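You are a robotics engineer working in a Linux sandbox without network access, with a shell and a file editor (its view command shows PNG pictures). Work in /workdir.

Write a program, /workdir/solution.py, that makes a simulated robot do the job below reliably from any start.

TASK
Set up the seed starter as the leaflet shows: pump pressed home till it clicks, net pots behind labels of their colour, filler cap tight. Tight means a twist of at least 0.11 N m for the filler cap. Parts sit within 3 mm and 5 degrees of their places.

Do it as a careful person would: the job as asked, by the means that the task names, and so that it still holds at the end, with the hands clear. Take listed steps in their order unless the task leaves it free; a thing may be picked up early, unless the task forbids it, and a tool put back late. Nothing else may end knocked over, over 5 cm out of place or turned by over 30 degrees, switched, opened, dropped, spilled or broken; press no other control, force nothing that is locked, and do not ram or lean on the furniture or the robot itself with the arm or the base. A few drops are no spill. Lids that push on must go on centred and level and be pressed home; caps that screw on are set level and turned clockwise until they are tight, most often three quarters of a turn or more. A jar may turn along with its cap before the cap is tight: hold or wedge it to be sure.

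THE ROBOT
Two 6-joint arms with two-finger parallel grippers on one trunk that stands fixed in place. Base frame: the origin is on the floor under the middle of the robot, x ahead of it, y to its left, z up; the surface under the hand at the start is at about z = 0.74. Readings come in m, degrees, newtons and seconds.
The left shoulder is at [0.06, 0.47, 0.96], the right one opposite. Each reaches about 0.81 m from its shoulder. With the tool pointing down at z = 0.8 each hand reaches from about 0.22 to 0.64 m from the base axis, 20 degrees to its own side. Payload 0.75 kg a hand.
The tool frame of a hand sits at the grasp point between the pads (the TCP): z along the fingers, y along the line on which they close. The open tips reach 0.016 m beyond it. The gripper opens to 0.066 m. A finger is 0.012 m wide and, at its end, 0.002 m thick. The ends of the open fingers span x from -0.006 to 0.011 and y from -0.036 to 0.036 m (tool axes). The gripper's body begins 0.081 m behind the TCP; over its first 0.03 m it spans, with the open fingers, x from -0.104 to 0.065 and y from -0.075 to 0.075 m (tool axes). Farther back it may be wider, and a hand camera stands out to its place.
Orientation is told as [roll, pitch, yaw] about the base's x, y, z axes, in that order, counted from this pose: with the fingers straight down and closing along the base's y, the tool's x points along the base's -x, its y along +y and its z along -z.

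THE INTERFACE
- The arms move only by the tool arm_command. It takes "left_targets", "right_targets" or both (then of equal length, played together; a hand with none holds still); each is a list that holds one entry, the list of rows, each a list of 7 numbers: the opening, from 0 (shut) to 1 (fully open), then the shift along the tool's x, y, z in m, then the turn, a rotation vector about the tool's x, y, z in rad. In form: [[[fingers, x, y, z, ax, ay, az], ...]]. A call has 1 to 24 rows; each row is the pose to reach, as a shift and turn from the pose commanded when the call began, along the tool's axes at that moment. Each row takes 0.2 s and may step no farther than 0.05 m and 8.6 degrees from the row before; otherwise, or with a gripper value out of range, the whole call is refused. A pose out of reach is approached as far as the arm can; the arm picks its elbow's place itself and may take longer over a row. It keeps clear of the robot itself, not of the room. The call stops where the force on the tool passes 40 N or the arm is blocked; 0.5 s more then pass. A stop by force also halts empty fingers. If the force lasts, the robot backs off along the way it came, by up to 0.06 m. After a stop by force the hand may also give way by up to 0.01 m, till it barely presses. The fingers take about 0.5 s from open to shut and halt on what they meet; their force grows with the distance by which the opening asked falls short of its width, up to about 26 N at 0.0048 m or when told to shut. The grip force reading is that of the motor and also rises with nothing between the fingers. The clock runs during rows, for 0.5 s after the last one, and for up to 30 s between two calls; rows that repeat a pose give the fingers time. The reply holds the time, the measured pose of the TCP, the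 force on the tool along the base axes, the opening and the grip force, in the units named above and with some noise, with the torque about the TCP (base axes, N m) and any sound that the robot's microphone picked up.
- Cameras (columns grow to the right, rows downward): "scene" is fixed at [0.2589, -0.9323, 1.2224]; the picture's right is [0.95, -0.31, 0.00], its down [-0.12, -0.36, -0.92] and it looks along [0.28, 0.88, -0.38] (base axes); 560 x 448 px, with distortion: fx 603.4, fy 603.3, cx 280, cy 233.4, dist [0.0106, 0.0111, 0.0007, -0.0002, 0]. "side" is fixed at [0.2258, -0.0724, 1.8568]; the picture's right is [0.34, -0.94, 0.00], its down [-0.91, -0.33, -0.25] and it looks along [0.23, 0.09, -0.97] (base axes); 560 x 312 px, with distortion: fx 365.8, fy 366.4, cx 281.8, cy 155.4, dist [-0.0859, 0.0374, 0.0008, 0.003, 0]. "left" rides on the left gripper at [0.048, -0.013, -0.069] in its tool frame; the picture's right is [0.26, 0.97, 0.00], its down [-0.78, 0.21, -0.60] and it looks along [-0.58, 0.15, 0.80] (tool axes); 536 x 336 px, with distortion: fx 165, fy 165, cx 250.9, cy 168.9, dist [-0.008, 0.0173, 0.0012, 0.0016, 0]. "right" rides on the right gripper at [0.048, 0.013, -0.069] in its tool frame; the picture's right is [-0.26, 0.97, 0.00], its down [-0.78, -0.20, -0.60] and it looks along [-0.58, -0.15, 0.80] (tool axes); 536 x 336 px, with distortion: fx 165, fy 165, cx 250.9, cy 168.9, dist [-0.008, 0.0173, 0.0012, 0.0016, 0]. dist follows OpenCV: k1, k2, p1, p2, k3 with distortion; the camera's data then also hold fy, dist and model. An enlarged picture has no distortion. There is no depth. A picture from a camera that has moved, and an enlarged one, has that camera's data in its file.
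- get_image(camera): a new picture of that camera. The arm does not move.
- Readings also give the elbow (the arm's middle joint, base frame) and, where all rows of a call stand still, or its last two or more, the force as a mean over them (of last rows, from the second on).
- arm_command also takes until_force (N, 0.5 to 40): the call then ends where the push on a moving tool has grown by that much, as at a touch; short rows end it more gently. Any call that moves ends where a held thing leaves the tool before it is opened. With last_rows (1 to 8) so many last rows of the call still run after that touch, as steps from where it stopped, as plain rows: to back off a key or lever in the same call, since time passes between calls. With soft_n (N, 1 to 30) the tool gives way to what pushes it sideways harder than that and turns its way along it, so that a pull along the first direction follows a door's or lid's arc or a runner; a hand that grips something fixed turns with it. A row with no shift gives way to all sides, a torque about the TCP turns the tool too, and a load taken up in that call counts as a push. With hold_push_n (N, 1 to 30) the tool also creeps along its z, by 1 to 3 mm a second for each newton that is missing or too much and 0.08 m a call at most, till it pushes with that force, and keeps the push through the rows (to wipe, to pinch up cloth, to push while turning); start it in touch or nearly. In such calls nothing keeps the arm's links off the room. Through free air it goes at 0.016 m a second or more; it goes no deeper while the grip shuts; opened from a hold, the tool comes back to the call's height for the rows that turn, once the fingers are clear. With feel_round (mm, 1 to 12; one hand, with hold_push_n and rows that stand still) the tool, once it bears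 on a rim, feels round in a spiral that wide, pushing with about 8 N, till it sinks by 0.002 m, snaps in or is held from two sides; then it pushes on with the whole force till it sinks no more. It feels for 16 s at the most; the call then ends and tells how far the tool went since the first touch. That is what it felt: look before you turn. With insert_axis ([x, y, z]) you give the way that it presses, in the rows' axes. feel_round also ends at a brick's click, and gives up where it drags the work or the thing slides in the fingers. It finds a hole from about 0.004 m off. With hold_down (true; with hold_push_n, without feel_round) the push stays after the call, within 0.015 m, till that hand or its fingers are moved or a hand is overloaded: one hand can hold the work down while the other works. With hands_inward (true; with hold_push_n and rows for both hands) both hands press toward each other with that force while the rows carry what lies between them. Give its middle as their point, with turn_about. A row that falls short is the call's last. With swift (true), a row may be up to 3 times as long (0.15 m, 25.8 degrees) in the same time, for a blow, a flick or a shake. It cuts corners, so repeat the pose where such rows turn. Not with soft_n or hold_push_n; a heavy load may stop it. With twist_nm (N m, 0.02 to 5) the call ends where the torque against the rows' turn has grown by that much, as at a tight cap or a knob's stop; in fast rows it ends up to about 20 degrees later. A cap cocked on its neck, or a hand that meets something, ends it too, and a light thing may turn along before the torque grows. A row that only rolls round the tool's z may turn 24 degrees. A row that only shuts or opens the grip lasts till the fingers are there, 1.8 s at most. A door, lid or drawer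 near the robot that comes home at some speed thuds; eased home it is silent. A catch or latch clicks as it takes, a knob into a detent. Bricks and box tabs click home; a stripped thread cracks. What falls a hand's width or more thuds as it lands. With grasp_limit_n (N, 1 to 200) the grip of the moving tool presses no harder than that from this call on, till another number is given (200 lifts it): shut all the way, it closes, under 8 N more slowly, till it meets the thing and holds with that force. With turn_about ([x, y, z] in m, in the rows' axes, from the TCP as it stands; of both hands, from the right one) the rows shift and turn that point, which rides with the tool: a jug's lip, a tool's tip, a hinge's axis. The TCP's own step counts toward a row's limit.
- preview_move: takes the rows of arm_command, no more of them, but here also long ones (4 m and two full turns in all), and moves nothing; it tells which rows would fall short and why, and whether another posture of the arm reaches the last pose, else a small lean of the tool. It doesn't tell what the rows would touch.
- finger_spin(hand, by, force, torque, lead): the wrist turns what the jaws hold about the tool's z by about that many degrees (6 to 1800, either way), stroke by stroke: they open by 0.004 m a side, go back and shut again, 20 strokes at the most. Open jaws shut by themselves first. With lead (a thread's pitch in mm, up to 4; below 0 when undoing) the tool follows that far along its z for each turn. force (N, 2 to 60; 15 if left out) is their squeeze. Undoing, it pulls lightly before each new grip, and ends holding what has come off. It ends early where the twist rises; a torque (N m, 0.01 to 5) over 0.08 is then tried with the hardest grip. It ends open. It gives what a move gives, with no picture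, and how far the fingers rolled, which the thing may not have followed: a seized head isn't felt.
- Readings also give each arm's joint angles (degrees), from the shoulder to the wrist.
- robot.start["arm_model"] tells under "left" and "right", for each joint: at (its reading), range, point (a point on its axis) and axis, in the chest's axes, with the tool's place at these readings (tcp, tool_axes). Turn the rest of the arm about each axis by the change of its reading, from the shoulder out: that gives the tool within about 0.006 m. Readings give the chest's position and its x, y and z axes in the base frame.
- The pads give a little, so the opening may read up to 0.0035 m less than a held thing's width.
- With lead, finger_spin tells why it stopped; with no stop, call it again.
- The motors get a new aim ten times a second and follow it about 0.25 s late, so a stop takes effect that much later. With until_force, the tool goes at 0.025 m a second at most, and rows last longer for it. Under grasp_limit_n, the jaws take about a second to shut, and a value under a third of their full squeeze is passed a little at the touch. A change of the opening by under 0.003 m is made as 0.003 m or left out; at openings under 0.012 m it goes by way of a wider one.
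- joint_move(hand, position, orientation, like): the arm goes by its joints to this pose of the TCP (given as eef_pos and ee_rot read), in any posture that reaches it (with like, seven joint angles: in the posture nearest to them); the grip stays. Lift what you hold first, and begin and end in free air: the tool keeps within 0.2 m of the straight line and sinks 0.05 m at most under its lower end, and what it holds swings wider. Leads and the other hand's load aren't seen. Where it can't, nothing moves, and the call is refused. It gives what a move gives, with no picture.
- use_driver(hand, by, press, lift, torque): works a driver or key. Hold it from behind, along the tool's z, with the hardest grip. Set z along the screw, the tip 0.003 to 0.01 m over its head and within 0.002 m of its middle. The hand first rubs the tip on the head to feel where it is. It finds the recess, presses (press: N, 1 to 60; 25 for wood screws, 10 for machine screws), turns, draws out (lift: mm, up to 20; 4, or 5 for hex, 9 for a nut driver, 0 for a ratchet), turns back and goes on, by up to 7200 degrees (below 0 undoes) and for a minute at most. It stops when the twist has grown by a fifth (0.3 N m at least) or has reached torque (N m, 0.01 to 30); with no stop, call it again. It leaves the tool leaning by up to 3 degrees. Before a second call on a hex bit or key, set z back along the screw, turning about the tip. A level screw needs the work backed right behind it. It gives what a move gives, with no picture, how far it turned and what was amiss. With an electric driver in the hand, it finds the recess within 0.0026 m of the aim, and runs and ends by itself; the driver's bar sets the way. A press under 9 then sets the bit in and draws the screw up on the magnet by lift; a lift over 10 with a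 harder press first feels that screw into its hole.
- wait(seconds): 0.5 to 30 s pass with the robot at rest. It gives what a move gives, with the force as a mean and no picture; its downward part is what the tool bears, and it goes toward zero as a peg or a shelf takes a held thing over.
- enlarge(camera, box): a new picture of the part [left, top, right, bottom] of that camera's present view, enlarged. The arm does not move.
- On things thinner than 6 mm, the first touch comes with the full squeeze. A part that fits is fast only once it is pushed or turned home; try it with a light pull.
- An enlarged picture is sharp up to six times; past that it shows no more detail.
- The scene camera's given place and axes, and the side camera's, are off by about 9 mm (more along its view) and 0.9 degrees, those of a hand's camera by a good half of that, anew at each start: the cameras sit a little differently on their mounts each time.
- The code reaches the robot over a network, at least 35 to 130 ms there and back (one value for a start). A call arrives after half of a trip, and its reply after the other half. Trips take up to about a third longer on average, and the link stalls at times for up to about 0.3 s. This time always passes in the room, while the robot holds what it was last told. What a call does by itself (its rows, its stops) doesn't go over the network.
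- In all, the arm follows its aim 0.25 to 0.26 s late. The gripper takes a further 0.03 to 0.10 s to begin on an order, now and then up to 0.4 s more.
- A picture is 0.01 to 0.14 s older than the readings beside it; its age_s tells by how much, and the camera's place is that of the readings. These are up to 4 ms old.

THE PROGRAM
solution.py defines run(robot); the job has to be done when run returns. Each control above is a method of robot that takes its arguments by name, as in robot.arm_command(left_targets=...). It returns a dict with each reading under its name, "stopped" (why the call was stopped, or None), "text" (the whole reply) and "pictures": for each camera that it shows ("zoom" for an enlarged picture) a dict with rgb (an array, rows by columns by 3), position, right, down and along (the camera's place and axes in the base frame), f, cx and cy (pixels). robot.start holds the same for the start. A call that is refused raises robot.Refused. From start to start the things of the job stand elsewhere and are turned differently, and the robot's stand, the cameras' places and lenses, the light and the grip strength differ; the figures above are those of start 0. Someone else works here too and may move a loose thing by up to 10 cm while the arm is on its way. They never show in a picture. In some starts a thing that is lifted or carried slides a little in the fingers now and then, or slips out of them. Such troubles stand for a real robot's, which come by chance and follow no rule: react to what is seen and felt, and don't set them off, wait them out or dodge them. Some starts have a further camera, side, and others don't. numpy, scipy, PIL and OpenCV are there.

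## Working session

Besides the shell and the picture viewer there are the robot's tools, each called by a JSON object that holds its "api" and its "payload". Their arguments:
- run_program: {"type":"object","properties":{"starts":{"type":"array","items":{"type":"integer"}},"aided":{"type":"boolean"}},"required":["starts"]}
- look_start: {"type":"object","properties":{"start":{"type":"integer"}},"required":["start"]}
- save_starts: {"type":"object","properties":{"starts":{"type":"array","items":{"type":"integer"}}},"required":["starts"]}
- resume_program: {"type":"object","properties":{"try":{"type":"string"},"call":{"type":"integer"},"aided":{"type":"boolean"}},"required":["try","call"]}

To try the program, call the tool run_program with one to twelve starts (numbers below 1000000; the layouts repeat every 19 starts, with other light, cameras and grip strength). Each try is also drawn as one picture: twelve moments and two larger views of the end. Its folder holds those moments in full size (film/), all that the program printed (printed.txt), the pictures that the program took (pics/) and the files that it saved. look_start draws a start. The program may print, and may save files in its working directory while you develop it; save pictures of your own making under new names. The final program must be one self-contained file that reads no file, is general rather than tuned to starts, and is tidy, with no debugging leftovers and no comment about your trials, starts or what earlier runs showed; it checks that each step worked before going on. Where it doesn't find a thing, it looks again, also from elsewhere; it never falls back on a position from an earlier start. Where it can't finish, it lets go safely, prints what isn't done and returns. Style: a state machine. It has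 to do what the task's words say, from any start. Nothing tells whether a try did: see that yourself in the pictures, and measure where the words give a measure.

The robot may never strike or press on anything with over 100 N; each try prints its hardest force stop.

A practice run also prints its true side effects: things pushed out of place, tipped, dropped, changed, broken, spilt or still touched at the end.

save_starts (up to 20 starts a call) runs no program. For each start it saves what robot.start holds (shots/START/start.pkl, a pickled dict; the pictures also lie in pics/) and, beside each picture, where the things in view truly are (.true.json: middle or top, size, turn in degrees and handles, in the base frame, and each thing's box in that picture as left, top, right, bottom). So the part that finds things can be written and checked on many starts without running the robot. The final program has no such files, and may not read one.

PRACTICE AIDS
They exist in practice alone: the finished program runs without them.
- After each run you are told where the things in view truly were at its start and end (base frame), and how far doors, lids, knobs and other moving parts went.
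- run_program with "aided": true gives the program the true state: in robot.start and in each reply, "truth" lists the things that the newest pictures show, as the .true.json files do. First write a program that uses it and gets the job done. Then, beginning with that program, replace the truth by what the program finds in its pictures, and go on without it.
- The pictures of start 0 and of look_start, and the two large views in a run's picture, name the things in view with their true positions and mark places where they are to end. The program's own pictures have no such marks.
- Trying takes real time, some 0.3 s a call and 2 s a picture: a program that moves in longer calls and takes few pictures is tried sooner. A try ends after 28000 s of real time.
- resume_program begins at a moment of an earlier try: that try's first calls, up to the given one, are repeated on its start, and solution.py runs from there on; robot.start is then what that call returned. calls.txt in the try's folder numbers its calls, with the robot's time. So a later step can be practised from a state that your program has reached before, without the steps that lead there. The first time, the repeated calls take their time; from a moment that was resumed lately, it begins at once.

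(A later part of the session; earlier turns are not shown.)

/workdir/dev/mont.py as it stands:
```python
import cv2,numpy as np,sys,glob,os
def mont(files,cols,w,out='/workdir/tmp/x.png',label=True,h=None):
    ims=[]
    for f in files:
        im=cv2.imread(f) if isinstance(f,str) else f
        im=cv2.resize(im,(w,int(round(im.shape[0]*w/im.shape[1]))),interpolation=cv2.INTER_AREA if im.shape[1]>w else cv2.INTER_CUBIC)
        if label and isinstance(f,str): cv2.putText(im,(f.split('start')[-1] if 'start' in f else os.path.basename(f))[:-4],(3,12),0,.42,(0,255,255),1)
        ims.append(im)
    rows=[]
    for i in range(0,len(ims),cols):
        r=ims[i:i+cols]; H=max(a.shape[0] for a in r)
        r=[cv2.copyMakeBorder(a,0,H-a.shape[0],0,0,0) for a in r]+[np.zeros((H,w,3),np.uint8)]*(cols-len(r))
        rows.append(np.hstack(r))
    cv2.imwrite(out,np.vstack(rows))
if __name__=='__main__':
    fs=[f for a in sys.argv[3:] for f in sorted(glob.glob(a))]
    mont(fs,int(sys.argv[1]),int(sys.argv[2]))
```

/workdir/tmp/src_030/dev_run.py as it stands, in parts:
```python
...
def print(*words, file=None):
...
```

```bash
cd /workdir; cat src/mc_job.py
```

```text
# --------------------------------------------------------------------- the state machine

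TRIES_PER_PART, TRIES_IN_ALL, STEPS_IN_ALL = 10, 40, 900


class Job:
    """The state machine. Each state is a method that does one step and returns the next state."""

    def __init__(self, robot):
        self.arms = [Arm(robot, side) for side in ("left", "right")]
        self.world, self.calibration = World(self.arms), Calibration(self.arms)
        self.views, self.slots, self.labels = [], [], None
        self.tank = self.tank_way = None
        self.tank_just_seen = self.inspection_due = False
        self.pulls = self.tank_searches = 0
        self.part = self.slot = self.move = None
        self.troubles, self.steps = [], 0
        self.state = "wake"

    @property
    def failures(self):
        """How often the work on the current place has gone wrong."""
        return self.troubles.count(self.slot)

    def step(self):
        self.steps += 1
        if self.steps == STEPS_IN_ALL:
            self.state = "finish"
        try:
            self.state = getattr(self, self.state)()
        except Exception as trouble:
            print(f"{self.state}: {trouble}")
            self.state = self.state_after(trouble)

    def state_after(self, trouble):
        self.troubles.append(self.slot)
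        if self.state in ("pick", "pull_tank") and self.move:
            self.move.grip.cost += 2.0
        if self.state in ("finish", "clear_hands"):
            return "clear_hands" if self.failures < 3 else "done"
        if self.failures >= TRIES_PER_PART or len(self.troubles) >= TRIES_IN_ALL:
            return "finish"
        return "retry" if isinstance(trouble, Misfit) and self.failures % 3 else "recover"

    # Getting to know the table.

    def wake(self):
        """Each hand camera finds its own fingers, and so its place on the hand."""
        for arm in self.arms:
            for turn in (0, 35, -35):
                self.world.travel(arm, REST_POSTURE + np.eye(6)[5] * turn * DEG)
                sighting = sight_fingers(snap(arm, apply(arm.hand(), -12 * MM * UP), 0.08))
                if sighting.match > 0.65:
                    self.calibration.add(sighting, of_tank=False)
                    break
        return "survey_table"

    def survey_table(self):
        self.views = survey(self.world, unit(UP - [0.15 * (len(self.troubles) % 3), 0, 0]))
        for arm in self.arms:
            arm.colour_cast = colour_cast([view for view in self.views if view.arm is arm])
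        if self.world.mat:
            find_fixtures(self.world, self.views)
        return "find_tank"

    def find_tank(self):
        """Tries the places where the tank was or seems to be, and calibrates the arms on it."""
        self.tank_searches += 1
        chart = Chart(self.world, self.views, but=self.world.things)
        guesses = [poses[len(poses) // 4] for poses in chart.guesses(TANK, 4)]
        for guess in ([self.tank.pose] if self.tank else []) + guesses:
            point = apply(guess, TANK.mesh.centre)
            view = self.look_at_tank(nearest_arm(self.world, point), point, 0.25)
            sightings = [self.sight_tank(view, guess @ turn, [], False) for turn in about(Z, [0, np.pi]) if view]
            if any(sightings):
                best = max(filter(None, sightings), key=lambda sighting: sighting.merit)
                if self.tank is None:
                    self.tank = Thing(TANK, best.pose)
                    self.world.things.append(self.tank)
                self.tank_came_to(best.pose, self.first(view.arm))
                self.tank_searches = 0
                return "find_parts"
        raise Trouble("the tank was not found")

    def look_at_tank(self, arm, point, field, earlier=()):
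        """A picture from above; after a search in vain, from the side of the post, where the hood hides little."""
        slanted = self.tank is not None and self.tank_searches > 1
        aspect = (unit(UP + 0.8 * self.tank.pose[:3, Y]), 4.0) if slanted else ()
        return look_at(self.world, arm, point, [0.24, 0.3], field, earlier, *aspect)

    def sight_tank(self, view, pose, occluders, sure):
        """Fits the tank, of which a part that has slipped from the hand may hide some: the deck its whole opening."""
        tank = self.tank
        if self.part and self.part.kind is DECK:
            tank = Thing(TANK, tank.pose, [*tank.riders, Thing(DECK, tank.pose @ shift(np.array(DECK_SEAT) * MM))])
        return sight_tank(view, tank, pose, occluders, sure, self.tank_searches)

    def tank_came_to(self, pose, arms):
        """Takes note that the tank stands about there now, and measures it with these arms."""
        self.tank.move_to(self.world.settled(TANK, planar(*pose[:3, 3], yaw_of(pose))))
        level = self.world.mat is None or self.world.rests_level(TANK, self.tank.pose, 8 * MM)
        self.calibration.new_station(self.tank.pose, *(() if level else (4 * DEG, 4 * MM)))
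        count = 3 if self.world.mat else 5
        for arm in arms:
            if not arm.held and self.view_tank(arm, count) < count - 1:
                raise Trouble("the tank was not seen well enough")
        self.tank_just_seen = True

    def first(self, arm):
        return sorted(self.arms, key=lambda other: other is not arm)

    def view_tank(self, arm, count):
        """Looks at the tank from several sides, which calibrates the arm; tells how many looks showed it."""
        views, shown = [], 0
        while shown < count and len(views) < count + 3:
            view = self.look_at_tank(arm, self.tank.centre, 0.23, views)
            if view is None:
                break
            views.append(view)
            sighting = self.sight_tank(view, self.tank.pose, self.world.others(self.tank), shown > 1)
            if sighting:
                self.calibration.add(sighting)
                self.tank.move_to(self.calibration.tank)
                shown += 1
        return shown

    def find_parts(self):
        """Finds all loose parts afresh; where they were last seen serves only as a hint."""
        world = self.world
        find_fixtures(world, self.views)
        known = [self.tank, *self.tank.riders] + [arm.held for arm in self.arms if arm.held]
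        if self.slot and self.part and self.part not in known and self.found_at_seat():
            known.append(self.part)
        former, world.things = [thing for thing in world.things if thing not in known], known
        world.fixtures.append(UNSURVEYED)
        for effort in range(4):
            if self.missing() and effort == 2:
                self.views += survey(world, unit(UP - [0.5, 0, 0]))
            for doubt in world.doubts[:5] if effort % 2 else []:
                self.views += look_around(world, doubt.centre, 2, 0.12 + doubt.kind.mesh.radius, 0.1)
            self.find_missing(former + world.doubts * bool(effort), 0.03 if effort % 2 else 0.18)
        world.fixtures.remove(UNSURVEYED)
        posts = [thing.pose for thing in world.things if thing.kind is POST and thing not in known]
        world.holders = [Obstacle(POST_HOLDER, pose) for pose in posts if lean_of(pose) < 10 * DEG] or world.holders
        self.views = []
        return "read_labels"

    def missing(self):
        kinds = list(KIT)
        for thing in self.world.others(self.tank):
            kinds.remove(thing.kind)
        return kinds

    def find_missing(self, hints, margin):
        chart, missing = Chart(self.world, self.views), self.missing()
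        for kind in dict.fromkeys(missing):
            count, hinted = missing.count(kind), [[thing.pose] for thing in hints if thing.kind is kind]
            found = chart.find(kind, count, margin, chain(hinted, chart.guesses(kind, 3 * count + 11)))
            self.world.things += found
            chart.explain(found)
        self.world.doubts = chart.doubts

    def found_at_seat(self):
        """Tells whether the current part is seen in, on or just beside its seat, and takes note of its pose."""
        part, seat = self.part, self.seat()
        if length((part.centre - apply(seat, part.kind.mesh.centre))[:2]) > 0.12:
            return False
        views = look_around(self.world, apply(seat, part.kind.mesh.centre), 3, 0.1 + part.kind.mesh.radius)
        for start in seat, raised(seat, self.slot.mouth / 2), raised(seat, self.slot.mouth):
            loose = spread(start, apply(start, part.kind.mesh.centre), 7 * MM, 7 * MM, 10 * DEG, 10 * DEG)
            pose = sight_in_all(self.world, views, part, start, loose, 12 * MM, 0.1)
            if pose is not None and not self.world.phantom(part.kind, pose):
                part.pose = pose
                return True
        return False

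    def read_labels(self):
        """Reads the colours of the labels, if the tank's front can be seen where it stands."""
        views, hues = [], 0
        toward, point = unit(UP - self.tank.pose[:3, Y]), apply(self.tank.pose, np.array([0, -64, 31]) * MM)
        for arm in self.arms * 2:
            if self.labels is None and (self.tank_placed() or toward[X] < 0.3):
                view = look_at(self.world, arm, point, [0.2, 0.26], 0.18, views, toward, 8)
                if view:
                    views.append(view)
                    hues += label_hues(self.world, view, self.tank)
                    self.labels = label_order(hues)
        if not self.tank_placed():
            return "clear_way"
        if self.labels is None:
            raise Trouble("the labels could not be read")
        self.slots = self.slots or leaflet_slots(self.labels)
        return "next_part"

    # Bringing the tank within reach.

    def tank_placed(self):
        """Whether the tank stands well; one that cannot be brought there may stay farther off."""
        off = motion_of(inverse(tank_goal(self.world, self.tank)) @ self.tank.pose)
        worst = max(length(off[:2]) / (28 * MM), abs(off[5]) / (12 * DEG), lean_of(self.tank.pose) / (1.2 * DEG))
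        return worst < (1 if self.pulls < 5 else 4)

    def clear_way(self):
        self.part = self.slot = self.move = None
        plan = plan_tank_way(self.world, self.tank)
        if plan is None:
            self.pulls += 2
            raise Trouble("the tank has no way to the front")
        self.tank_way, blockers = plan
        self.part = next(iter([arm.held for arm in self.arms if arm.held] + blockers), None)
        return "plan" if self.part else "pull_tank"

    def pull_tank(self):
        self.pulls += 1
        plan = plan_pull(self.world, self.tank, self.tank_way)
        if plan is None:
            raise Trouble("no hand can take hold of the tank")
        self.move, count = plan
        arm, grip = self.move.arm, self.move.grip
        hover(self.world, arm, self.tank.pose @ grip.pose, self.move.berth.opening(grip))
        self.watch_tank(arm)
        close_on(arm, self.tank.pose @ grip.pose, grip, TANK.squeeze)
        try:
            slide(arm, self.tank_way[:count] @ grip.pose)
        finally:
            self.tank.move_to(arm.hand() @ inverse(grip.pose))
        arm.relax()
        let_go(arm, self.move.berth.opening(grip))
        self.tank_came_to(self.tank.pose, self.first(arm))
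        return "read_labels"

    def watch_tank(self, arm):
        """Checks the tank's pose in a picture from where the hand is, and sharpens it for work nearby."""
        view, expected = snap(arm, self.tank.centre, 0.2), self.calibration.tank
        near = spread(expected, arm.hand()[:3, 3], 2 * MM, 2 * MM, 0.5 * DEG, 0.5 * DEG)
        sighting = sight(self.world, view, self.tank, near, 4 * MM, expected)
        moved = length(apply(sighting.pose, TANK.points) - apply(expected, TANK.points)).max()
        if sighting.match > 0.62 and moved < 3 * MM:
            self.calibration.add(sighting)
            self.tank.move_to(sight(self.world, view, self.tank, near / 9, pose=self.calibration.tank).pose)
        elif not (self.tank_just_seen and sighting.match > 0.4):
            raise Trouble("the tank is not where it was")
        self.tank_just_seen = False

    # Moving one part.

    def next_part(self):
        """Takes up the leaflet's next step, with the part that is in hand or nearest to its seat."""
        self.slot = next((slot for slot in self.slots if slot.thing is None), None)
        if self.slot is None:
            return "inspect" if self.inspection_due else "finish"
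        kind, goal = self.slot.kind, apply(self.seat(), self.slot.kind.mesh.centre)
        for arm in self.arms:
            if arm.held and arm.held.kind is not kind:
                self.put_aside(arm)
        loose = [thing for thing in self.world.things if thing.kind is kind and thing not in self.tank.riders]
        self.part = min(loose, key=lambda thing: 0 if self.world.holder(thing) else length(thing.centre - goal),
                        default=None)
        if self.part is None:
            return "search"
        if self.inspection_due:
            return "inspect"
        seated = length(self.part.centre - goal) < 7 * MM and not self.world.holder(self.part)
        return "check" if seated and (self.slot.secured or kind not in LOCKING) else "plan"

    def seat(self):
        return self.tank.pose @ self.slot.pose

    def plan(self):
        """Chooses the next pick or put: straight to the goal if that is good, else by way of the table."""
        world, part = self.world, self.part
        on_tank = self.slot and self.tank.distance(part.points).min() < 15 * MM
        berths = [Berth(part.pose, self.slot.rise, 4 * MM) if on_tank else Berth(part.pose)]
        if self.slot:
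            berths += [Berth(raised(self.seat(), gap), self.slot.rise - gap, 3 * MM, 400 * gap, gap)
                       for gap in np.arange(0, self.slot.drop + MM, 2 * MM)]
            self.move = plan_move(world, part, berths)
            if self.move is None or self.move.cost > REGRASP_COST + 4:
                self.move = plan_move(world, part, berths + free_berths(world, part))
        else:
            lane = [Obstacle([block(135, 74, 10, 0, 62)], pose) for pose in self.tank_way[::2]]
            self.move = plan_move(world, part, berths + free_berths(world, part, lane, 0.0))
        if self.move is None:
            raise Trouble(f"no way to move the {part.kind.name}")
        return "carry" if self.move.arm.held else "pick"

    def pick(self):
        world, part, move, arm = self.world, self.part, self.move, self.move.arm
        grip = replace(move.grip, pose=inverse(part.pose) @ move.pose @ move.grip.pose)
        hover(world, arm, part.pose @ grip.pose, move.berth.opening(grip))
        sighting = sight_resting(world, close_up(arm, part), part)
        if not credible(sighting, part.kind):
            raise Trouble(f"the {part.kind.name} is not where it was")
        former, part.pose = Thing(part.kind, part.pose), sighting.pose
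        if length(part.pose[:3, Z] - former.pose[:3, Z]) > 0.2 or length(part.centre - former.centre) > 25 * MM:
            return "plan"
        world.misses.append(Thing(part.kind, part.pose))
        close_on(arm, part.pose @ grip.pose, grip, part.kind.squeeze)
        arm.held, arm.grasp = part, replace(move.grip)
        if not measure_grasp(world, arm):
            arm.held = None
            raise Trouble(f"the {part.kind.name} is not seen in the fingers")
        world.misses.clear()
        if self.slot and part.kind in LOCKING and move.grip.fits:
            place = inverse(self.seat()) @ part.pose
            if length(place[:2, 3]) < 5 * MM and place[Z, 3] < 7.5 * MM and lean_of(place) < 10 * DEG:
                self.move = Move(arm, arm.grasp, Berth(self.seat(), play=3 * MM), part.pose, 0.0)
                return "secure"
        move_freely(arm, raised(arm.hand(), move.berth.rise), 2 * CREEP)
        return "plan"

    def carry(self):
        """Brings the part over the place where it goes, and looks at how it sits in the fingers there.

        If that cannot be made out, the part has to be put down and taken anew.
        """
        move, arm = self.move, self.move.arm
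        give_way(self.world, arm)
        self.world.travel(arm, arm.solve(raised(move.pose, move.berth.rise) @ arm.grasp.pose))
        if not measure_grasp(self.world, arm, move.berth.snug) and (move.berth.snug or self.failures < 2):
            arm.grasp.fits = False
            raise Trouble(f"the {self.part.kind.name} is not seen in the fingers")
        hands = move.pose[None] @ arm.grasp.pose
        if not np.isfinite(access_cost(self.world, arm, self.part, move.berth, arm.grasp, hands)):
            return "plan"
        return "fit" if move.berth.snug else "put_down"

    def put_down(self):
        move, arm = self.move, self.move.arm
        set_down(Fitter(self.world, arm, move.pose))
        let_go(arm, move.berth.opening(arm.grasp))
        self.part.pose = self.world.settled(self.part.kind, move.pose)
        return "plan" if self.slot or not np.isfinite(move.berth.toll) else "clear_way"

    def fitter(self):
        """Moves the held part about its seat, turned as the plan has it."""
        twin = about(Z, yaw_of(inverse(self.move.berth.pose) @ self.move.pose))
        return Fitter(self.world, self.move.arm, self.seat() @ twin)

    def fit(self):
        move, arm, slot = self.move, self.move.arm, self.slot
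        self.watch_tank(arm)
        fitter, arm.sounds = self.fitter(), ""
        if slot.kind is HOOD:
            self.aim_at_tenon(fitter)
        insert(fitter, slot, move.berth.gap)
        return "secure"

    def secure(self):
        """Presses the pump home or screws the cap tight, and lets go of whichever part it is."""
        arm, slot = self.move.arm, self.slot
        try:
            if slot.kind is PUMP:
                press_home(self.fitter())
            if slot.kind is CAP:
                screw_on(self.fitter())
            slot.secured = True
        finally:
            if slot.kind not in ROOMY:
                arm.relax()
            let_go(arm, self.move.berth.opening(arm.grasp))
        if slot.kind is CAP:
            self.tank_came_to(self.tank.pose, [arm])
        return "check"

    def aim_at_tenon(self, fitter):
        """The post has play in its socket: holds the hood aside, so that the camera sees where its top is."""
        post, arm = next(thing for thing in self.tank.riders if thing.kind is POST), fitter.arm
        aside = -22 * MM * unit(apply(inverse(fitter.seat), arm.camera()[:3, 3])[:2])
        move_freely(arm, fitter.hand(self.slot.rise, aside))
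        near = spread(post.pose, post.pose[:3, 3], 0.5 * MM, 0.5 * MM, DEG, 1.5 * DEG)
        sighting = sight(self.world, snap(arm, apply(post.pose, 0.12 * UP), 0.08), post, near, 3 * MM)
        if credible(sighting, POST):
            post.pose = sighting.pose
        twist = (yaw_of(inverse(fitter.seat) @ post.pose) + np.pi / 2) % np.pi - np.pi / 2
        tenon = apply(inverse(fitter.seat) @ post.pose, 0.142 * UP)
        fitter.seat = fitter.seat @ planar(tenon[X], tenon[Y], 0.0, twist)

    def check(self):
        """Accepts the part if it is seen in its place, from where a hand is or else from several sides."""
        part, slot, point = self.part, self.slot, apply(self.seat(), self.part.kind.mesh.centre)
        views = [close_up(arm, part) for arm in self.arms if length(arm.hand()[:3, 3] - part.centre) < 0.15]
        for more in (0, 3):
            views += look_around(self.world, point, more, 0.1 + part.kind.mesh.radius)
            poses = self.seen_in_place(slot, part, views)
            if poses:
                part.pose = poses[(len(poses) - 1) // 2]
                if self.misplacement(slot, part.pose) < (0.75 if slot.kind in ROOMY else 0.9) + 0.1 * self.failures:
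                    slot.thing = part
                    self.tank.riders.append(part)
                    self.inspection_due = slot.kind in (CAP, HOOD) or any(arm.heard("thud") for arm in self.arms)
                    return "next_part"
        if not poses:
            raise Trouble(f"the {part.kind.name} is not seen in its place")
        raise Misfit(f"the {part.kind.name} does not sit well")

    def home(self, slot):
        return self.tank.pose @ slot.pose @ (HOOD_DROOP if slot.kind is HOOD else np.eye(4))

    def misplacement(self, slot, pose):
        """How far a pose is off, as a share of the 3 mm and 5 degrees that the task allows."""
        home, centre = self.home(slot), slot.kind.mesh.centre
        turn = motion_of(inverse(home) @ pose)[3:] * [1, 1, bool(slot.kind.symmetry)]
        return max(length(apply(pose, centre) - apply(home, centre)) / (3 * MM), length(turn) / (5 * DEG))

    def seen_in_place(self, slot, part, views):
        """The part's pose in each view that shows it about in its place, the least misplaced first.

        Depth is poorly seen, so a part that seems neither raised nor cocked is taken to rest on its seat.
        """
        home, poses = self.home(slot), []
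        centre = apply(home, slot.kind.mesh.centre)
        loose = spread(home, centre, 2.5 * MM, 3 * MM, 3 * DEG, 3 * DEG)
        seated = spread(home, centre, 2.5 * MM, 0.1 * MM, 0.3 * DEG, 3 * DEG)
        for view in views:
            sighting = sight(self.world, view, part, loose, 5 * MM, home)
            rise = apply(sighting.pose, slot.kind.mesh.centre)[Z] - centre[Z]
            if rise < 2 * MM and lean_of(inverse(home) @ sighting.pose) < 4 * DEG:
                sighting = sight(self.world, view, part, seated, 4 * MM, home)
            if slot.kind is DECK:
                sighting = best_of_lookalikes(self.world, view, part, sighting)
            poses += [sighting.pose] if credible(sighting, slot.kind) else []
        return sorted(poses, key=lambda pose: self.misplacement(slot, pose))

    # When something has gone wrong, and at the end.

    def retry(self):
        for arm in self.arms:
            withdraw(self.world, arm)
        return "plan"

    def recover(self):
        """Gets the hands clear and looks at everything anew, as any loose thing may have been moved."""
        for arm in self.arms:
            withdraw(self.world, arm)
        self.inspection_due = len(self.tank.riders) > 1 if self.tank else False
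        return "survey_table"

    def search(self):
        self.part = hunt(self.world, self.slot.kind, self.tank)
        if self.part is None:
            self.troubles += [self.slot] * 2
            self.world.misses.clear()
            raise Trouble(f"the {self.slot.kind.name} was not found")
        self.world.things.append(self.part)
        return "next_part"

    def inspect(self):
        """Looks over the fitted parts, the uppermost first, and strikes off those that have been upset."""
        views, upset = look_over(self.world, self.tank), []
        for slot in reversed(self.slots):
            if slot.thing and slot.kind not in LOCKING and self.seen_amiss(slot, views):
                self.slot, self.part, slot.thing = slot, slot.thing, None
                self.tank.riders.remove(self.part)
                self.world.things.remove(self.part)
                upset.append(self.part)
        self.world.things += upset
        self.inspection_due = False
        for arm in self.arms:
            arm.sounds = ""
        if upset:
            raise Trouble("no longer in place: " + ", ".join(part.kind.name for part in upset))
        return "next_part"

    def seen_amiss(self, slot, views):
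        """Whether several pictures show a fitted part's place, but none of them the part in it."""
        near = spread(slot.thing.pose, slot.thing.centre, 1.5 * MM, 1.5 * MM, 2 * DEG, 2 * DEG)
        sightings = [sight(self.world, view, slot.thing, near, 3 * MM) for view in views]
        in_place = any(credible(each, slot.kind) and self.misplacement(slot, each.pose) < 1.5 for each in sightings)
        return not in_place and sum(each.share > 0.45 for each in sightings) > 1

    def finish(self):
        undone = [slot.kind.name for slot in self.slots if slot.thing is None] if self.slots else ["any part"]
        print("Not fitted: " + ", ".join(undone) if undone else "The seed starter is set up.")
        self.slot, self.troubles = None, []
        return "clear_hands"

    def clear_hands(self):
        """Puts down what is still held and takes both hands clear."""
        for arm in self.arms:
            withdraw(self.world, arm)
            if arm.held:
                self.put_aside(arm)
            self.world.travel(arm, REST_POSTURE)
        return "done"

    def put_aside(self, arm):
        """Sets what an arm holds down on the table."""
        self.part = arm.held
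        berths = [Berth(self.part.pose)] + free_berths(self.world, self.part, toll=0.0)
        self.move = plan_move(self.world, self.part, berths)
        if self.move is None:
            raise Trouble(f"no place to put the {self.part.kind.name}")
        give_way(self.world, arm)
        self.world.travel(arm, arm.solve(raised(self.move.pose, self.move.berth.rise) @ arm.grasp.pose))
        self.put_down()


def run(robot):
    job = Job(robot)
    while job.state != "done":
        job.step()
```

```bash
cd /workdir; cat > dev/byk.py <<'E'
import sys,os,glob,subprocess
run,a,b=sys.argv[1],int(sys.argv[2]),int(sys.argv[3])
calls=[l.split() for l in open(f'/workdir/runs/{run}/calls.txt')]
en=[(int(c[0]),c[1]) for c in calls if c[-1]=='enlarge' or 'enlarge' in c]
pics=sorted(glob.glob(f'/workdir/runs/{run}/pics/*_zoom.png'),key=lambda p:int(os.path.basename(p).split('_')[0]))
print(len(en),len(pics))
sel=[(e,p) for e,p in zip(en,pics) if a<=e[0]<=b]
print([(e,os.path.basename(p)) for e,p in sel])
subprocess.run(['python3','/workdir/dev/mont.py',sys.argv[4],sys.argv[5]]+[p for e,p in sel])
E
python3 dev/byk.py 030_start221 422 502 4 400
```

```text
556 556
[((422, '649.0'), '469_zoom.png'), ((425, '655.5'), '473_zoom.png'), ((431, '663.1'), '479_zoom.png'), ((436, '672.7'), '484_zoom.png'), ((437, '673.1'), '485_zoom.png'), ((450, '687.9'), '498_zoom.png'), ((456, '701.8'), '505_zoom.png'), ((464, '711.0'), '513_zoom.png'), ((468, '719.1'), '517_zoom.png'), ((469, '719.5'), '518_zoom.png'), ((484, '735.7'), '534_zoom.png'), ((489, '746.7'), '539_zoom.png'), ((493, '755.0'), '543_zoom.png'), ((496, '760.6'), '546_zoom.png'), ((499, '766.4'), '549_zoom.png'), ((502, '769.7'), '553_zoom.png')]
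```

View /workdir/tmp/x.png

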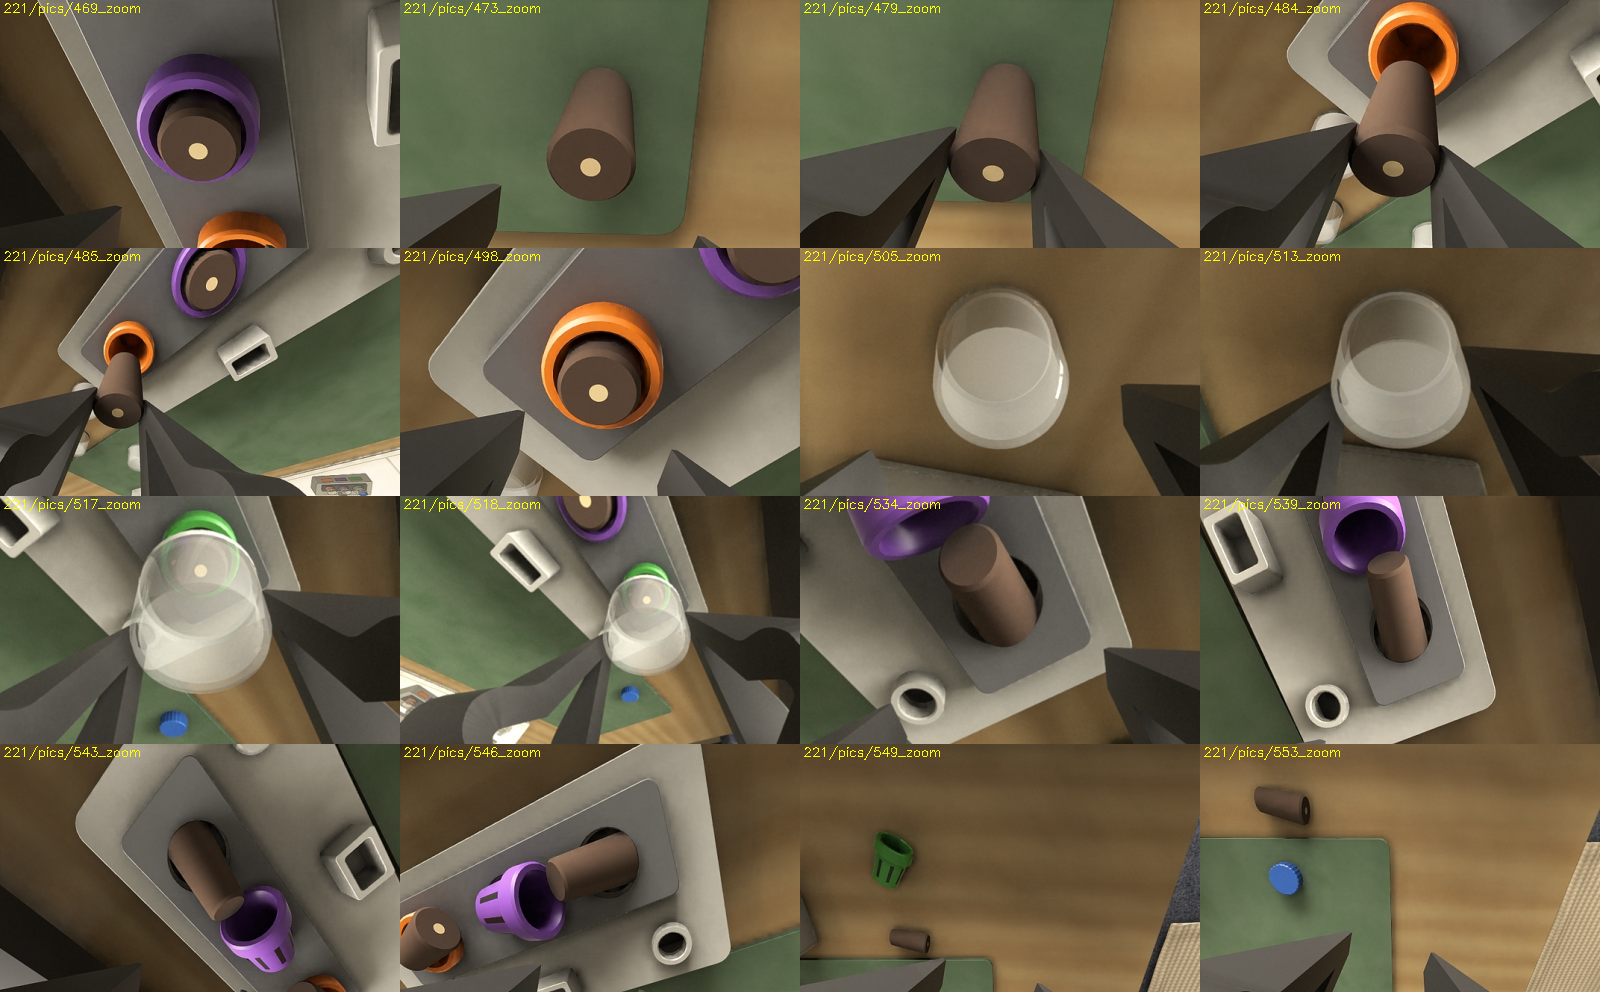

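```bash
cd /workdir; cat src/m3_kinds.py; cat dev/tw; cat dev/when.py
```

```text
# ------------------------------------------------------------------- the parts of the kit

@dataclass(eq=False)
class Grip:
    """A way to hold a part: the hand's pose in the part's frame."""
    pose: np.ndarray
    width: float
    cost: float = 0.0
    fits: bool = True


def grips_across(axis, width, point, leans, beyond=2.0, cost=0.0, fits=True):
    """Grips that close along an axis of the part, leaning about it, with the camera on either side."""
    closing = {X: about(Z, np.pi / 2), Y: np.eye(4), Z: about(X, np.pi / 2)}[axis]
    return [Grip(shift(np.array(point) * MM) @ closing @ about(Y, np.pi + lean * DEG) @ shift(UP * beyond * MM)
                 @ about(Z, side), width * MM, cost, fits) for lean in leans for side in (0, np.pi)]


@dataclass(eq=False)
class Kind:
    """A kind of part. Its frame has z up and its origin at the foot, as the part is fitted.

    `rests` are the ways in which it lies by itself and `props` those in which it may lean on something.
    `lookalikes` are changes of its pose that leave its outline much the same,
    and `slips` those that it is apt to make in the fingers.
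    """
    name: str
    colours: list
    mesh: Mesh
    solids: list
    rests: list
    grips: list = field(default_factory=list)
    symmetry: int = 0
    squeeze: float = 200.0
    mass: float = 0.02
    least_match: float = 0.5
    props: list = ()
    lookalikes: list = ()
    slips: list = ()

    def __post_init__(self):
        self.points = block_points(self.solids, 11 * MM)
        self.rests, self.props = ([self.grounded(turn) for turn in turns] for turns in (self.rests, self.props))
        self.grips = [grip for grip in self.grips if self.suits(grip)]
        self.lookalikes = self.lookalikes or [shift(self.mesh.centre) @ lying(180) @ shift(-self.mesh.centre)]

    def grounded(self, turn):
        """The pose in which the part, so turned, touches the ground with its middle over the origin."""
        return shift(-np.r_[apply(turn, self.mesh.centre)[:2], apply(turn, self.mesh.vertices)[:, Z].min()]) @ turn

    def suits(self, grip):
        """Whether the hand meets the part only with its fingertips."""
        points = apply(grip.pose, np.vstack([finger_points(grip.width), BODY_POINTS]))
        distance = np.min([block_distance(solid, points) for solid in self.solids], 0)
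        return distance.min() > -1.6 * MM and distance[-len(BODY_POINTS):].min() > BODY_SWELL + 5 * MM

    @property
    def twins(self):
        """The turns about z that leave the part as it is; symmetry 0 stands for a round part."""
        return about(Z, full_turn(self.symmetry or 24))

    def yaws(self, rest):
        """Yaws, finely enough spaced for a search, in which the part looks different as it rests."""
        steps = 2 * int(self.mesh.radius / 0.007 + 7)
        if abs(rest[2, 2]) < 0.9:
            return full_turn(steps)
        return full_turn(steps)[:steps // self.symmetry if self.symmetry else 1]


STANDING, INVERTED = np.eye(4), about(X, np.pi)
HOLE_PITCH, OPENING_Y = 64.0, -22.0
PUMP_SEAT, DECK_SEAT, NECK, SOCKET = (32.0, OPENING_Y), (0.0, OPENING_Y, 56.0), (-88.0, 38.0), (0.0, 44.0)
POT_COLOURS = ("green", "purple", "orange")
SIDEWAYS = (0, 10, 20, 30, 45, 60, 75, 90, 105, 120, 135, 150, 165, 180)
LEANS = (0, 10, -10, 20, -20, 32, -32, 45, -45)
ALL_ROUND = range(0, 360, 15)


def lying(degrees=90):
    return about(Y, degrees * DEG)


def rolled(*degrees):
    return list(about(X, np.array(degrees) * DEG))


def tank_kind():
    body = closed(loft([(122.3, 61.3, 7.6, 0), (125, 64, 10.3, 2.7), (125, 64, 10.3, 61.8), (124.8, 63.8, 10, 62)]))
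    body[-1:] = loft([(95.1, 24.1, 0.3, 62), (95.1, 24.1, 0.3, 58.2)], 0, OPENING_Y) + loft(
        [(120, 59, 5, 58.2), (120, 59, 5, 3), (0, 0, 0, 3)])
    socket = loft([(15.05, 11.2, 1, 62), (15.05, 11.2, 1, 86), (11.35, 7.35, 0.3, 86), (11.35, 7.35, 0.3, 62),
                   (0, 0, 0, 62)], *SOCKET, 12)
    neck = lathe([(12.8, 62), (12.8, 71.8), (9, 71.8), (9, 62), (0, 62)], *NECK)
    seat = lathe([(16.4, 7.19), (15.9, 7.2), (0, 7.2)], *PUMP_SEAT)
    solids = [block(125, 64, 10, 0, 6), block(125, 9, 5, 0, 62, 0, -55), block(125, 31, 10, 0, 62, 0, 33),
              block(15, 64, 10, 0, 62, 110), block(15, 64, 10, 0, 62, -110),
              block(15, 11.2, 1, 62, 86, *SOCKET), rod(12.8, 62, 72, *NECK)]
    leans = (*LEANS, 58, -58)
    grips = grips_across(X, 30, (*SOCKET, 72), leans) + grips_across(Y, 22.4, (*SOCKET, 72), leans)
    for x in (0, -55, 55):
        grips += grips_across(Y, 18, (x, -55, 52), leans, cost=6.0 if x else 1.0)
    for x, y in grid([-110, 110], [-34, -10]):
        grips += grips_across(X, 30, (x, y, 56), (32, -32, 45, -45, 58, -58), cost=7.0)
    grips += [replace(grip, pose=turn @ grip.pose) for turn in shift(np.r_[NECK, 67] * MM) @ about(Z, full_turn(12))
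              for grip in grips_across(Y, 25.6, (0, 0, 0), (32, 45, 58), 0.0, 7.0)]
    return Kind("tank", ["pale"], Mesh([body, socket, neck, seat], [seat[1]]), solids, [STANDING], grips, 1)


def pump_kind():
    rings = closed(lathe([(15.05, 0), (15.05, 17), (12.2, 19.7), (6.6, 19.7), (6.6, 46.1), (5.6, 47.1)]))
    grips = (grips_across(Y, 13, (0, 0, 29), SIDEWAYS[:10]) + grips_across(Y, 13, (0, 0, 38), (0, 10, 20), cost=1.0)
             + grips_across(Y, 30, (0, 0, 9), SIDEWAYS[4:], fits=False)
             + grips_across(Z, 47, (0, 0, 23.5), (0,), cost=1.0, fits=False))
    return Kind("pump", ["blue", "pale"], Mesh([rings], [rings[4]]), [rod(15, 0, 20), rod(6.5, 20, 47)],
                [STANDING, lying(), lying(106)], grips, least_match=0.38)


def deck_kind():
    plate = closed(loft([(94.5, 23.5, 1, 0), (94.5, 23.5, 1, 6.5), (99.6, 28.5, 6.5, 6.5), (99.6, 28.5, 6.5, 16.5)]))
    holes = [lathe([(17.9, 16.51), (17.4, 16.52), (0, 16.53)], place * HOLE_PITCH) for place in (-1, 0, 1)]
    solids = [block(99.6, 5.5, 3, 0, 16.5, 0, y) for y in (-23, 23)] + [
        block(half, 28.5, 3, 0, 16.5, x) for x, half in ((-90.3, 9.3), (-31.8, 14.4), (31.8, 14.4), (90.3, 9.3))]
    grips = (grips_across(Y, 57, (0, 0, 10), LEANS[:3], 1.5) + grips_across(Y, 57, (0, 0, 11.5), LEANS, 1.5, 1.0)
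             + grips_across(X, 30, (HOLE_PITCH / 2, 0, 9), LEANS[:7], cost=4.0))
    return Kind("deck", ["pale"], Mesh([plate, *holes], [hole[1] for hole in holes]), solids, [STANDING], grips, 2,
                mass=0.08, props=[lying(20), *rolled(30, 50, 70, 90)],
                lookalikes=[shift([way * HOLE_PITCH * MM, 0, 0]) for way in (-1, 1)])


def pot_kind(colour):
    mesh = Mesh([closed(lathe([(14, 0), (16.9, 32), (20, 32), (20, 43), (19, 44), (15.9, 44), (12, 3)]))])
    grips = (grips_across(Y, 40, (0, 0, 36.5), SIDEWAYS[:3], 1.0)
             + grips_across(Y, 40, (0, 0, 38), SIDEWAYS[:8], 1.0, 0.7)
             + grips_across(Y, 31, (0, 0, 14), SIDEWAYS[5:], fits=False)
             + grips_across(Z, 44, (0, 0, 22), (0,), cost=2.0, fits=False))
    return Kind(colour + " net pot", [colour], mesh, [rod(15, 0, 16), rod(16.5, 16, 32), rod(20, 32, 44)],
                [STANDING, lying(79.4), INVERTED], grips, squeeze=14.0)


def cone_kind():
    rings = closed(lathe([(10.8, 0), (13.45, 45.8), (11.6, 47.6), (3.1, 47.6)]))
    grips = (grips_across(Y, 26.4, (0, 0, 39.5), SIDEWAYS[:8], 1.0) + grips_across(Y, 26.7, (0, 0, 44), (0,), 1.0, 6.0)
             + grips_across(Y, 24, (0, 0, 20), SIDEWAYS[4:], fits=False)
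             + grips_across(Z, 47.6, (0, 0, 23.8), (0,), cost=1.0, fits=False))
    return Kind("peat cone", ["brown"], Mesh([rings], [rings[-2]]), [rod(12, 0, 24), rod(13.4, 24, 47.6)],
                [STANDING, lying(86.7), INVERTED], grips, squeeze=6.0)


def dome_kind():
    mesh = Mesh([closed(lathe([(24, 0), (23.4, 31), (22, 35), (8, 36.5)]))])
    return Kind("dome", ["pale"], mesh, [rod(24, 0, 37)], [STANDING, lying(91), INVERTED],
                grips_across(Y, 47.5, (0, 0, 20), SIDEWAYS), squeeze=8.0)


def cap_kind():
    mesh = Mesh([closed(lathe([(13.6, 13), (13.6, 0), (17.07, 0), (17.07, 15), (16.07, 16)]))])
    grips = grips_across(Y, 34, (0, 0, 7), (0,), 1.0) + grips_across(
        Y, 34, (0, 0, 8), SIDEWAYS[1:], 1.0, fits=False)
    return Kind("filler cap", ["blue"], mesh, [rod(17, 0, 16)], [STANDING, lying(), INVERTED], grips)


def post_kind():
    mesh = Mesh([closed(loft([(10.95, 7, 1, 0), (10.95, 7, 1, 118), (7.9, 5, 1, 118), (7.9, 5, 1, 142)], corners=12))])
    leans = [lean for lean in range(-135, 136, 15)]
    grips = [grip for axis, width, cost in ((Y, 14, 0.0), (X, 22, 0.3))
             for height, extra in ((75, 0.0), (100, 0.5))
             for grip in grips_across(axis, width, (0, 0, height), leans, 4.0, cost + extra)]
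    return Kind("lamp post", ["pale"], mesh, [block(11, 7, 1, 0, 118), block(8, 5, 1, 118, 142)],
                [STANDING, *rolled(90), lying()], grips, 2, mass=0.06, props=rolled(25, 45, 62, 118, 135, 155),
                slips=[shift(slide * MM * UP) for slide in (-12, 12, -24, 24, -36)])


def hood_kind():
    lamp = closed(loft([(95, 28, 12.4, 1), (95, 28, 12.4, 16)], 0, -66))
    socket = loft([(11, 8, 1, 1), (14.25, 11.1, 1.5, 1), (14.25, 11.1, 1.5, 23), (8.3, 5.4, 0.8, 23),
                   (8.3, 5.4, 0.8, 1), (11, 8, 1, 1)], corners=12)
    arm = closed(loft([(11.8, 14.5, 0, 5), (11.8, 14.5, 0, 12.5)], 0, -24.5, 4))
    solids = [block(95, 28, 12, 0, 16, 0, -66), block(14.25, 11.1, 1, 0, 23), block(11.8, 14.5, 0, 0, 12.5, 0, -24.5)]
    leans = (*LEANS, 58, -58)
    grips = (grips_across(Y, 22.2, (0, 0, 17), LEANS[:3]) + grips_across(Y, 22.2, (0, 0, 18), leans, cost=0.7)
             + grips_across(Y, 56, (0, -66, 9), leans, 1.0, 4.5)
             + grips_across(X, 23.6, (0, -24, 7), leans, cost=1.5, fits=False)
             + grips_across(X, 23.6, (0, -20, 9), range(75, 300, 15), cost=1.5, fits=False)
             + grips_across(X, 28.5, (0, 0, 12), ALL_ROUND, 4.0, 3.0, fits=False))
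    return Kind("lamp hood", ["pale"], Mesh([lamp, socket, arm]), solids, [STANDING, *rolled(90, 175.3)], grips, 1,
                mass=0.12, props=rolled(30, 45, 60, 75, 105, 120, 135, 150, -40, -60, -120, -140),
                slips=[shift(-drop * MM * UP) @ about(X, sag * DEG) for drop, sag in ((4, 3), (8, 6), (11, 10))])


TANK, PUMP, DECK, CONE, DOME = tank_kind(), pump_kind(), deck_kind(), cone_kind(), dome_kind()
CAP, POST, HOOD = cap_kind(), post_kind(), hood_kind()
POTS = {colour: pot_kind(colour) for colour in POT_COLOURS}


@dataclass(eq=False)
class Slot:
    """A part's place in the tank's frame.

    The part enters its seat at the height `mouth` above that place and is free of the tank at `rise`.
    Where the fingers lack room, they may let it slide the last `drop` into its seat.
    """
    kind: Kind
    pose: np.ndarray
    mouth: float
    rise: float
    drop: float
    thing: object = None
    secured: bool = False


# The hood's weight takes up the play of the post in its socket and its own on the post.
HOOD_DROOP = shift([0, -3.8 * MM, 0]) @ about(X, 4 * DEG)


def leaflet_slots(labels):
    """The places of all parts in the leaflet's order, given the colours of the labels along the tank's x axis."""
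    holes = [(place * HOLE_PITCH, OPENING_Y) for place in (-1, 0, 1)]
    rows = [(PUMP, PUMP_SEAT, 7, 10, 72, 0), (DECK, DECK_SEAT[:2], DECK_SEAT[Z], 6, 28, 2),
            *[(POTS[colour], hole, 41, 32, 58, 8) for colour, hole in zip(labels, holes)],
            *[(CONE, hole, 44, 41, 60, 12) for hole in holes], *[(DOME, hole, 73, 19, 45, 0) for hole in holes],
            (CAP, NECK, 62, 10, 32, 0), (POST, SOCKET, 62, 24, 45, 0), (HOOD, SOCKET, 180, 23, 42, 0)]
    return [Slot(kind, shift(np.r_[place, height] * MM), *np.multiply(heights, MM))
            for kind, place, height, *heights in rows]


# The order in which parts are searched for: those that are easy to tell come first.
KIT = [HOOD, DECK, *POTS.values(), CAP, PUMP, DOME, DOME, DOME, CONE, CONE, CONE, POST]
#!/bin/sh
# tw RUN A B [width]
awk -v a=$2 -v b=$3 '/^#/{n=substr($1,2)+0} n>=a&&n<=b' /workdir/runs/$1/trace.txt | grep -v -E '^(Traceback|  File|    [a-z~]|   +[~^]|<run|$)' | cut -c1-${4:-130}
"""when.py RUN name: calls at which a thing's true place jumps"""
import pickle,sys,numpy as np
C=pickle.load(open(f'/workdir/runs/{sys.argv[1]}/log.pkl','rb'))['calls'];last=None;li=0
for i,c in enumerate(C):
    for t in c[2].get('truth') or []:
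        if t['name']==sys.argv[2]:
            if last is None or np.linalg.norm(np.subtract(t['centre'],last))>.004: print(li,'->',i+1,c[3],t['centre'],t['tilt']);last=t['centre']
            li=i+1
```

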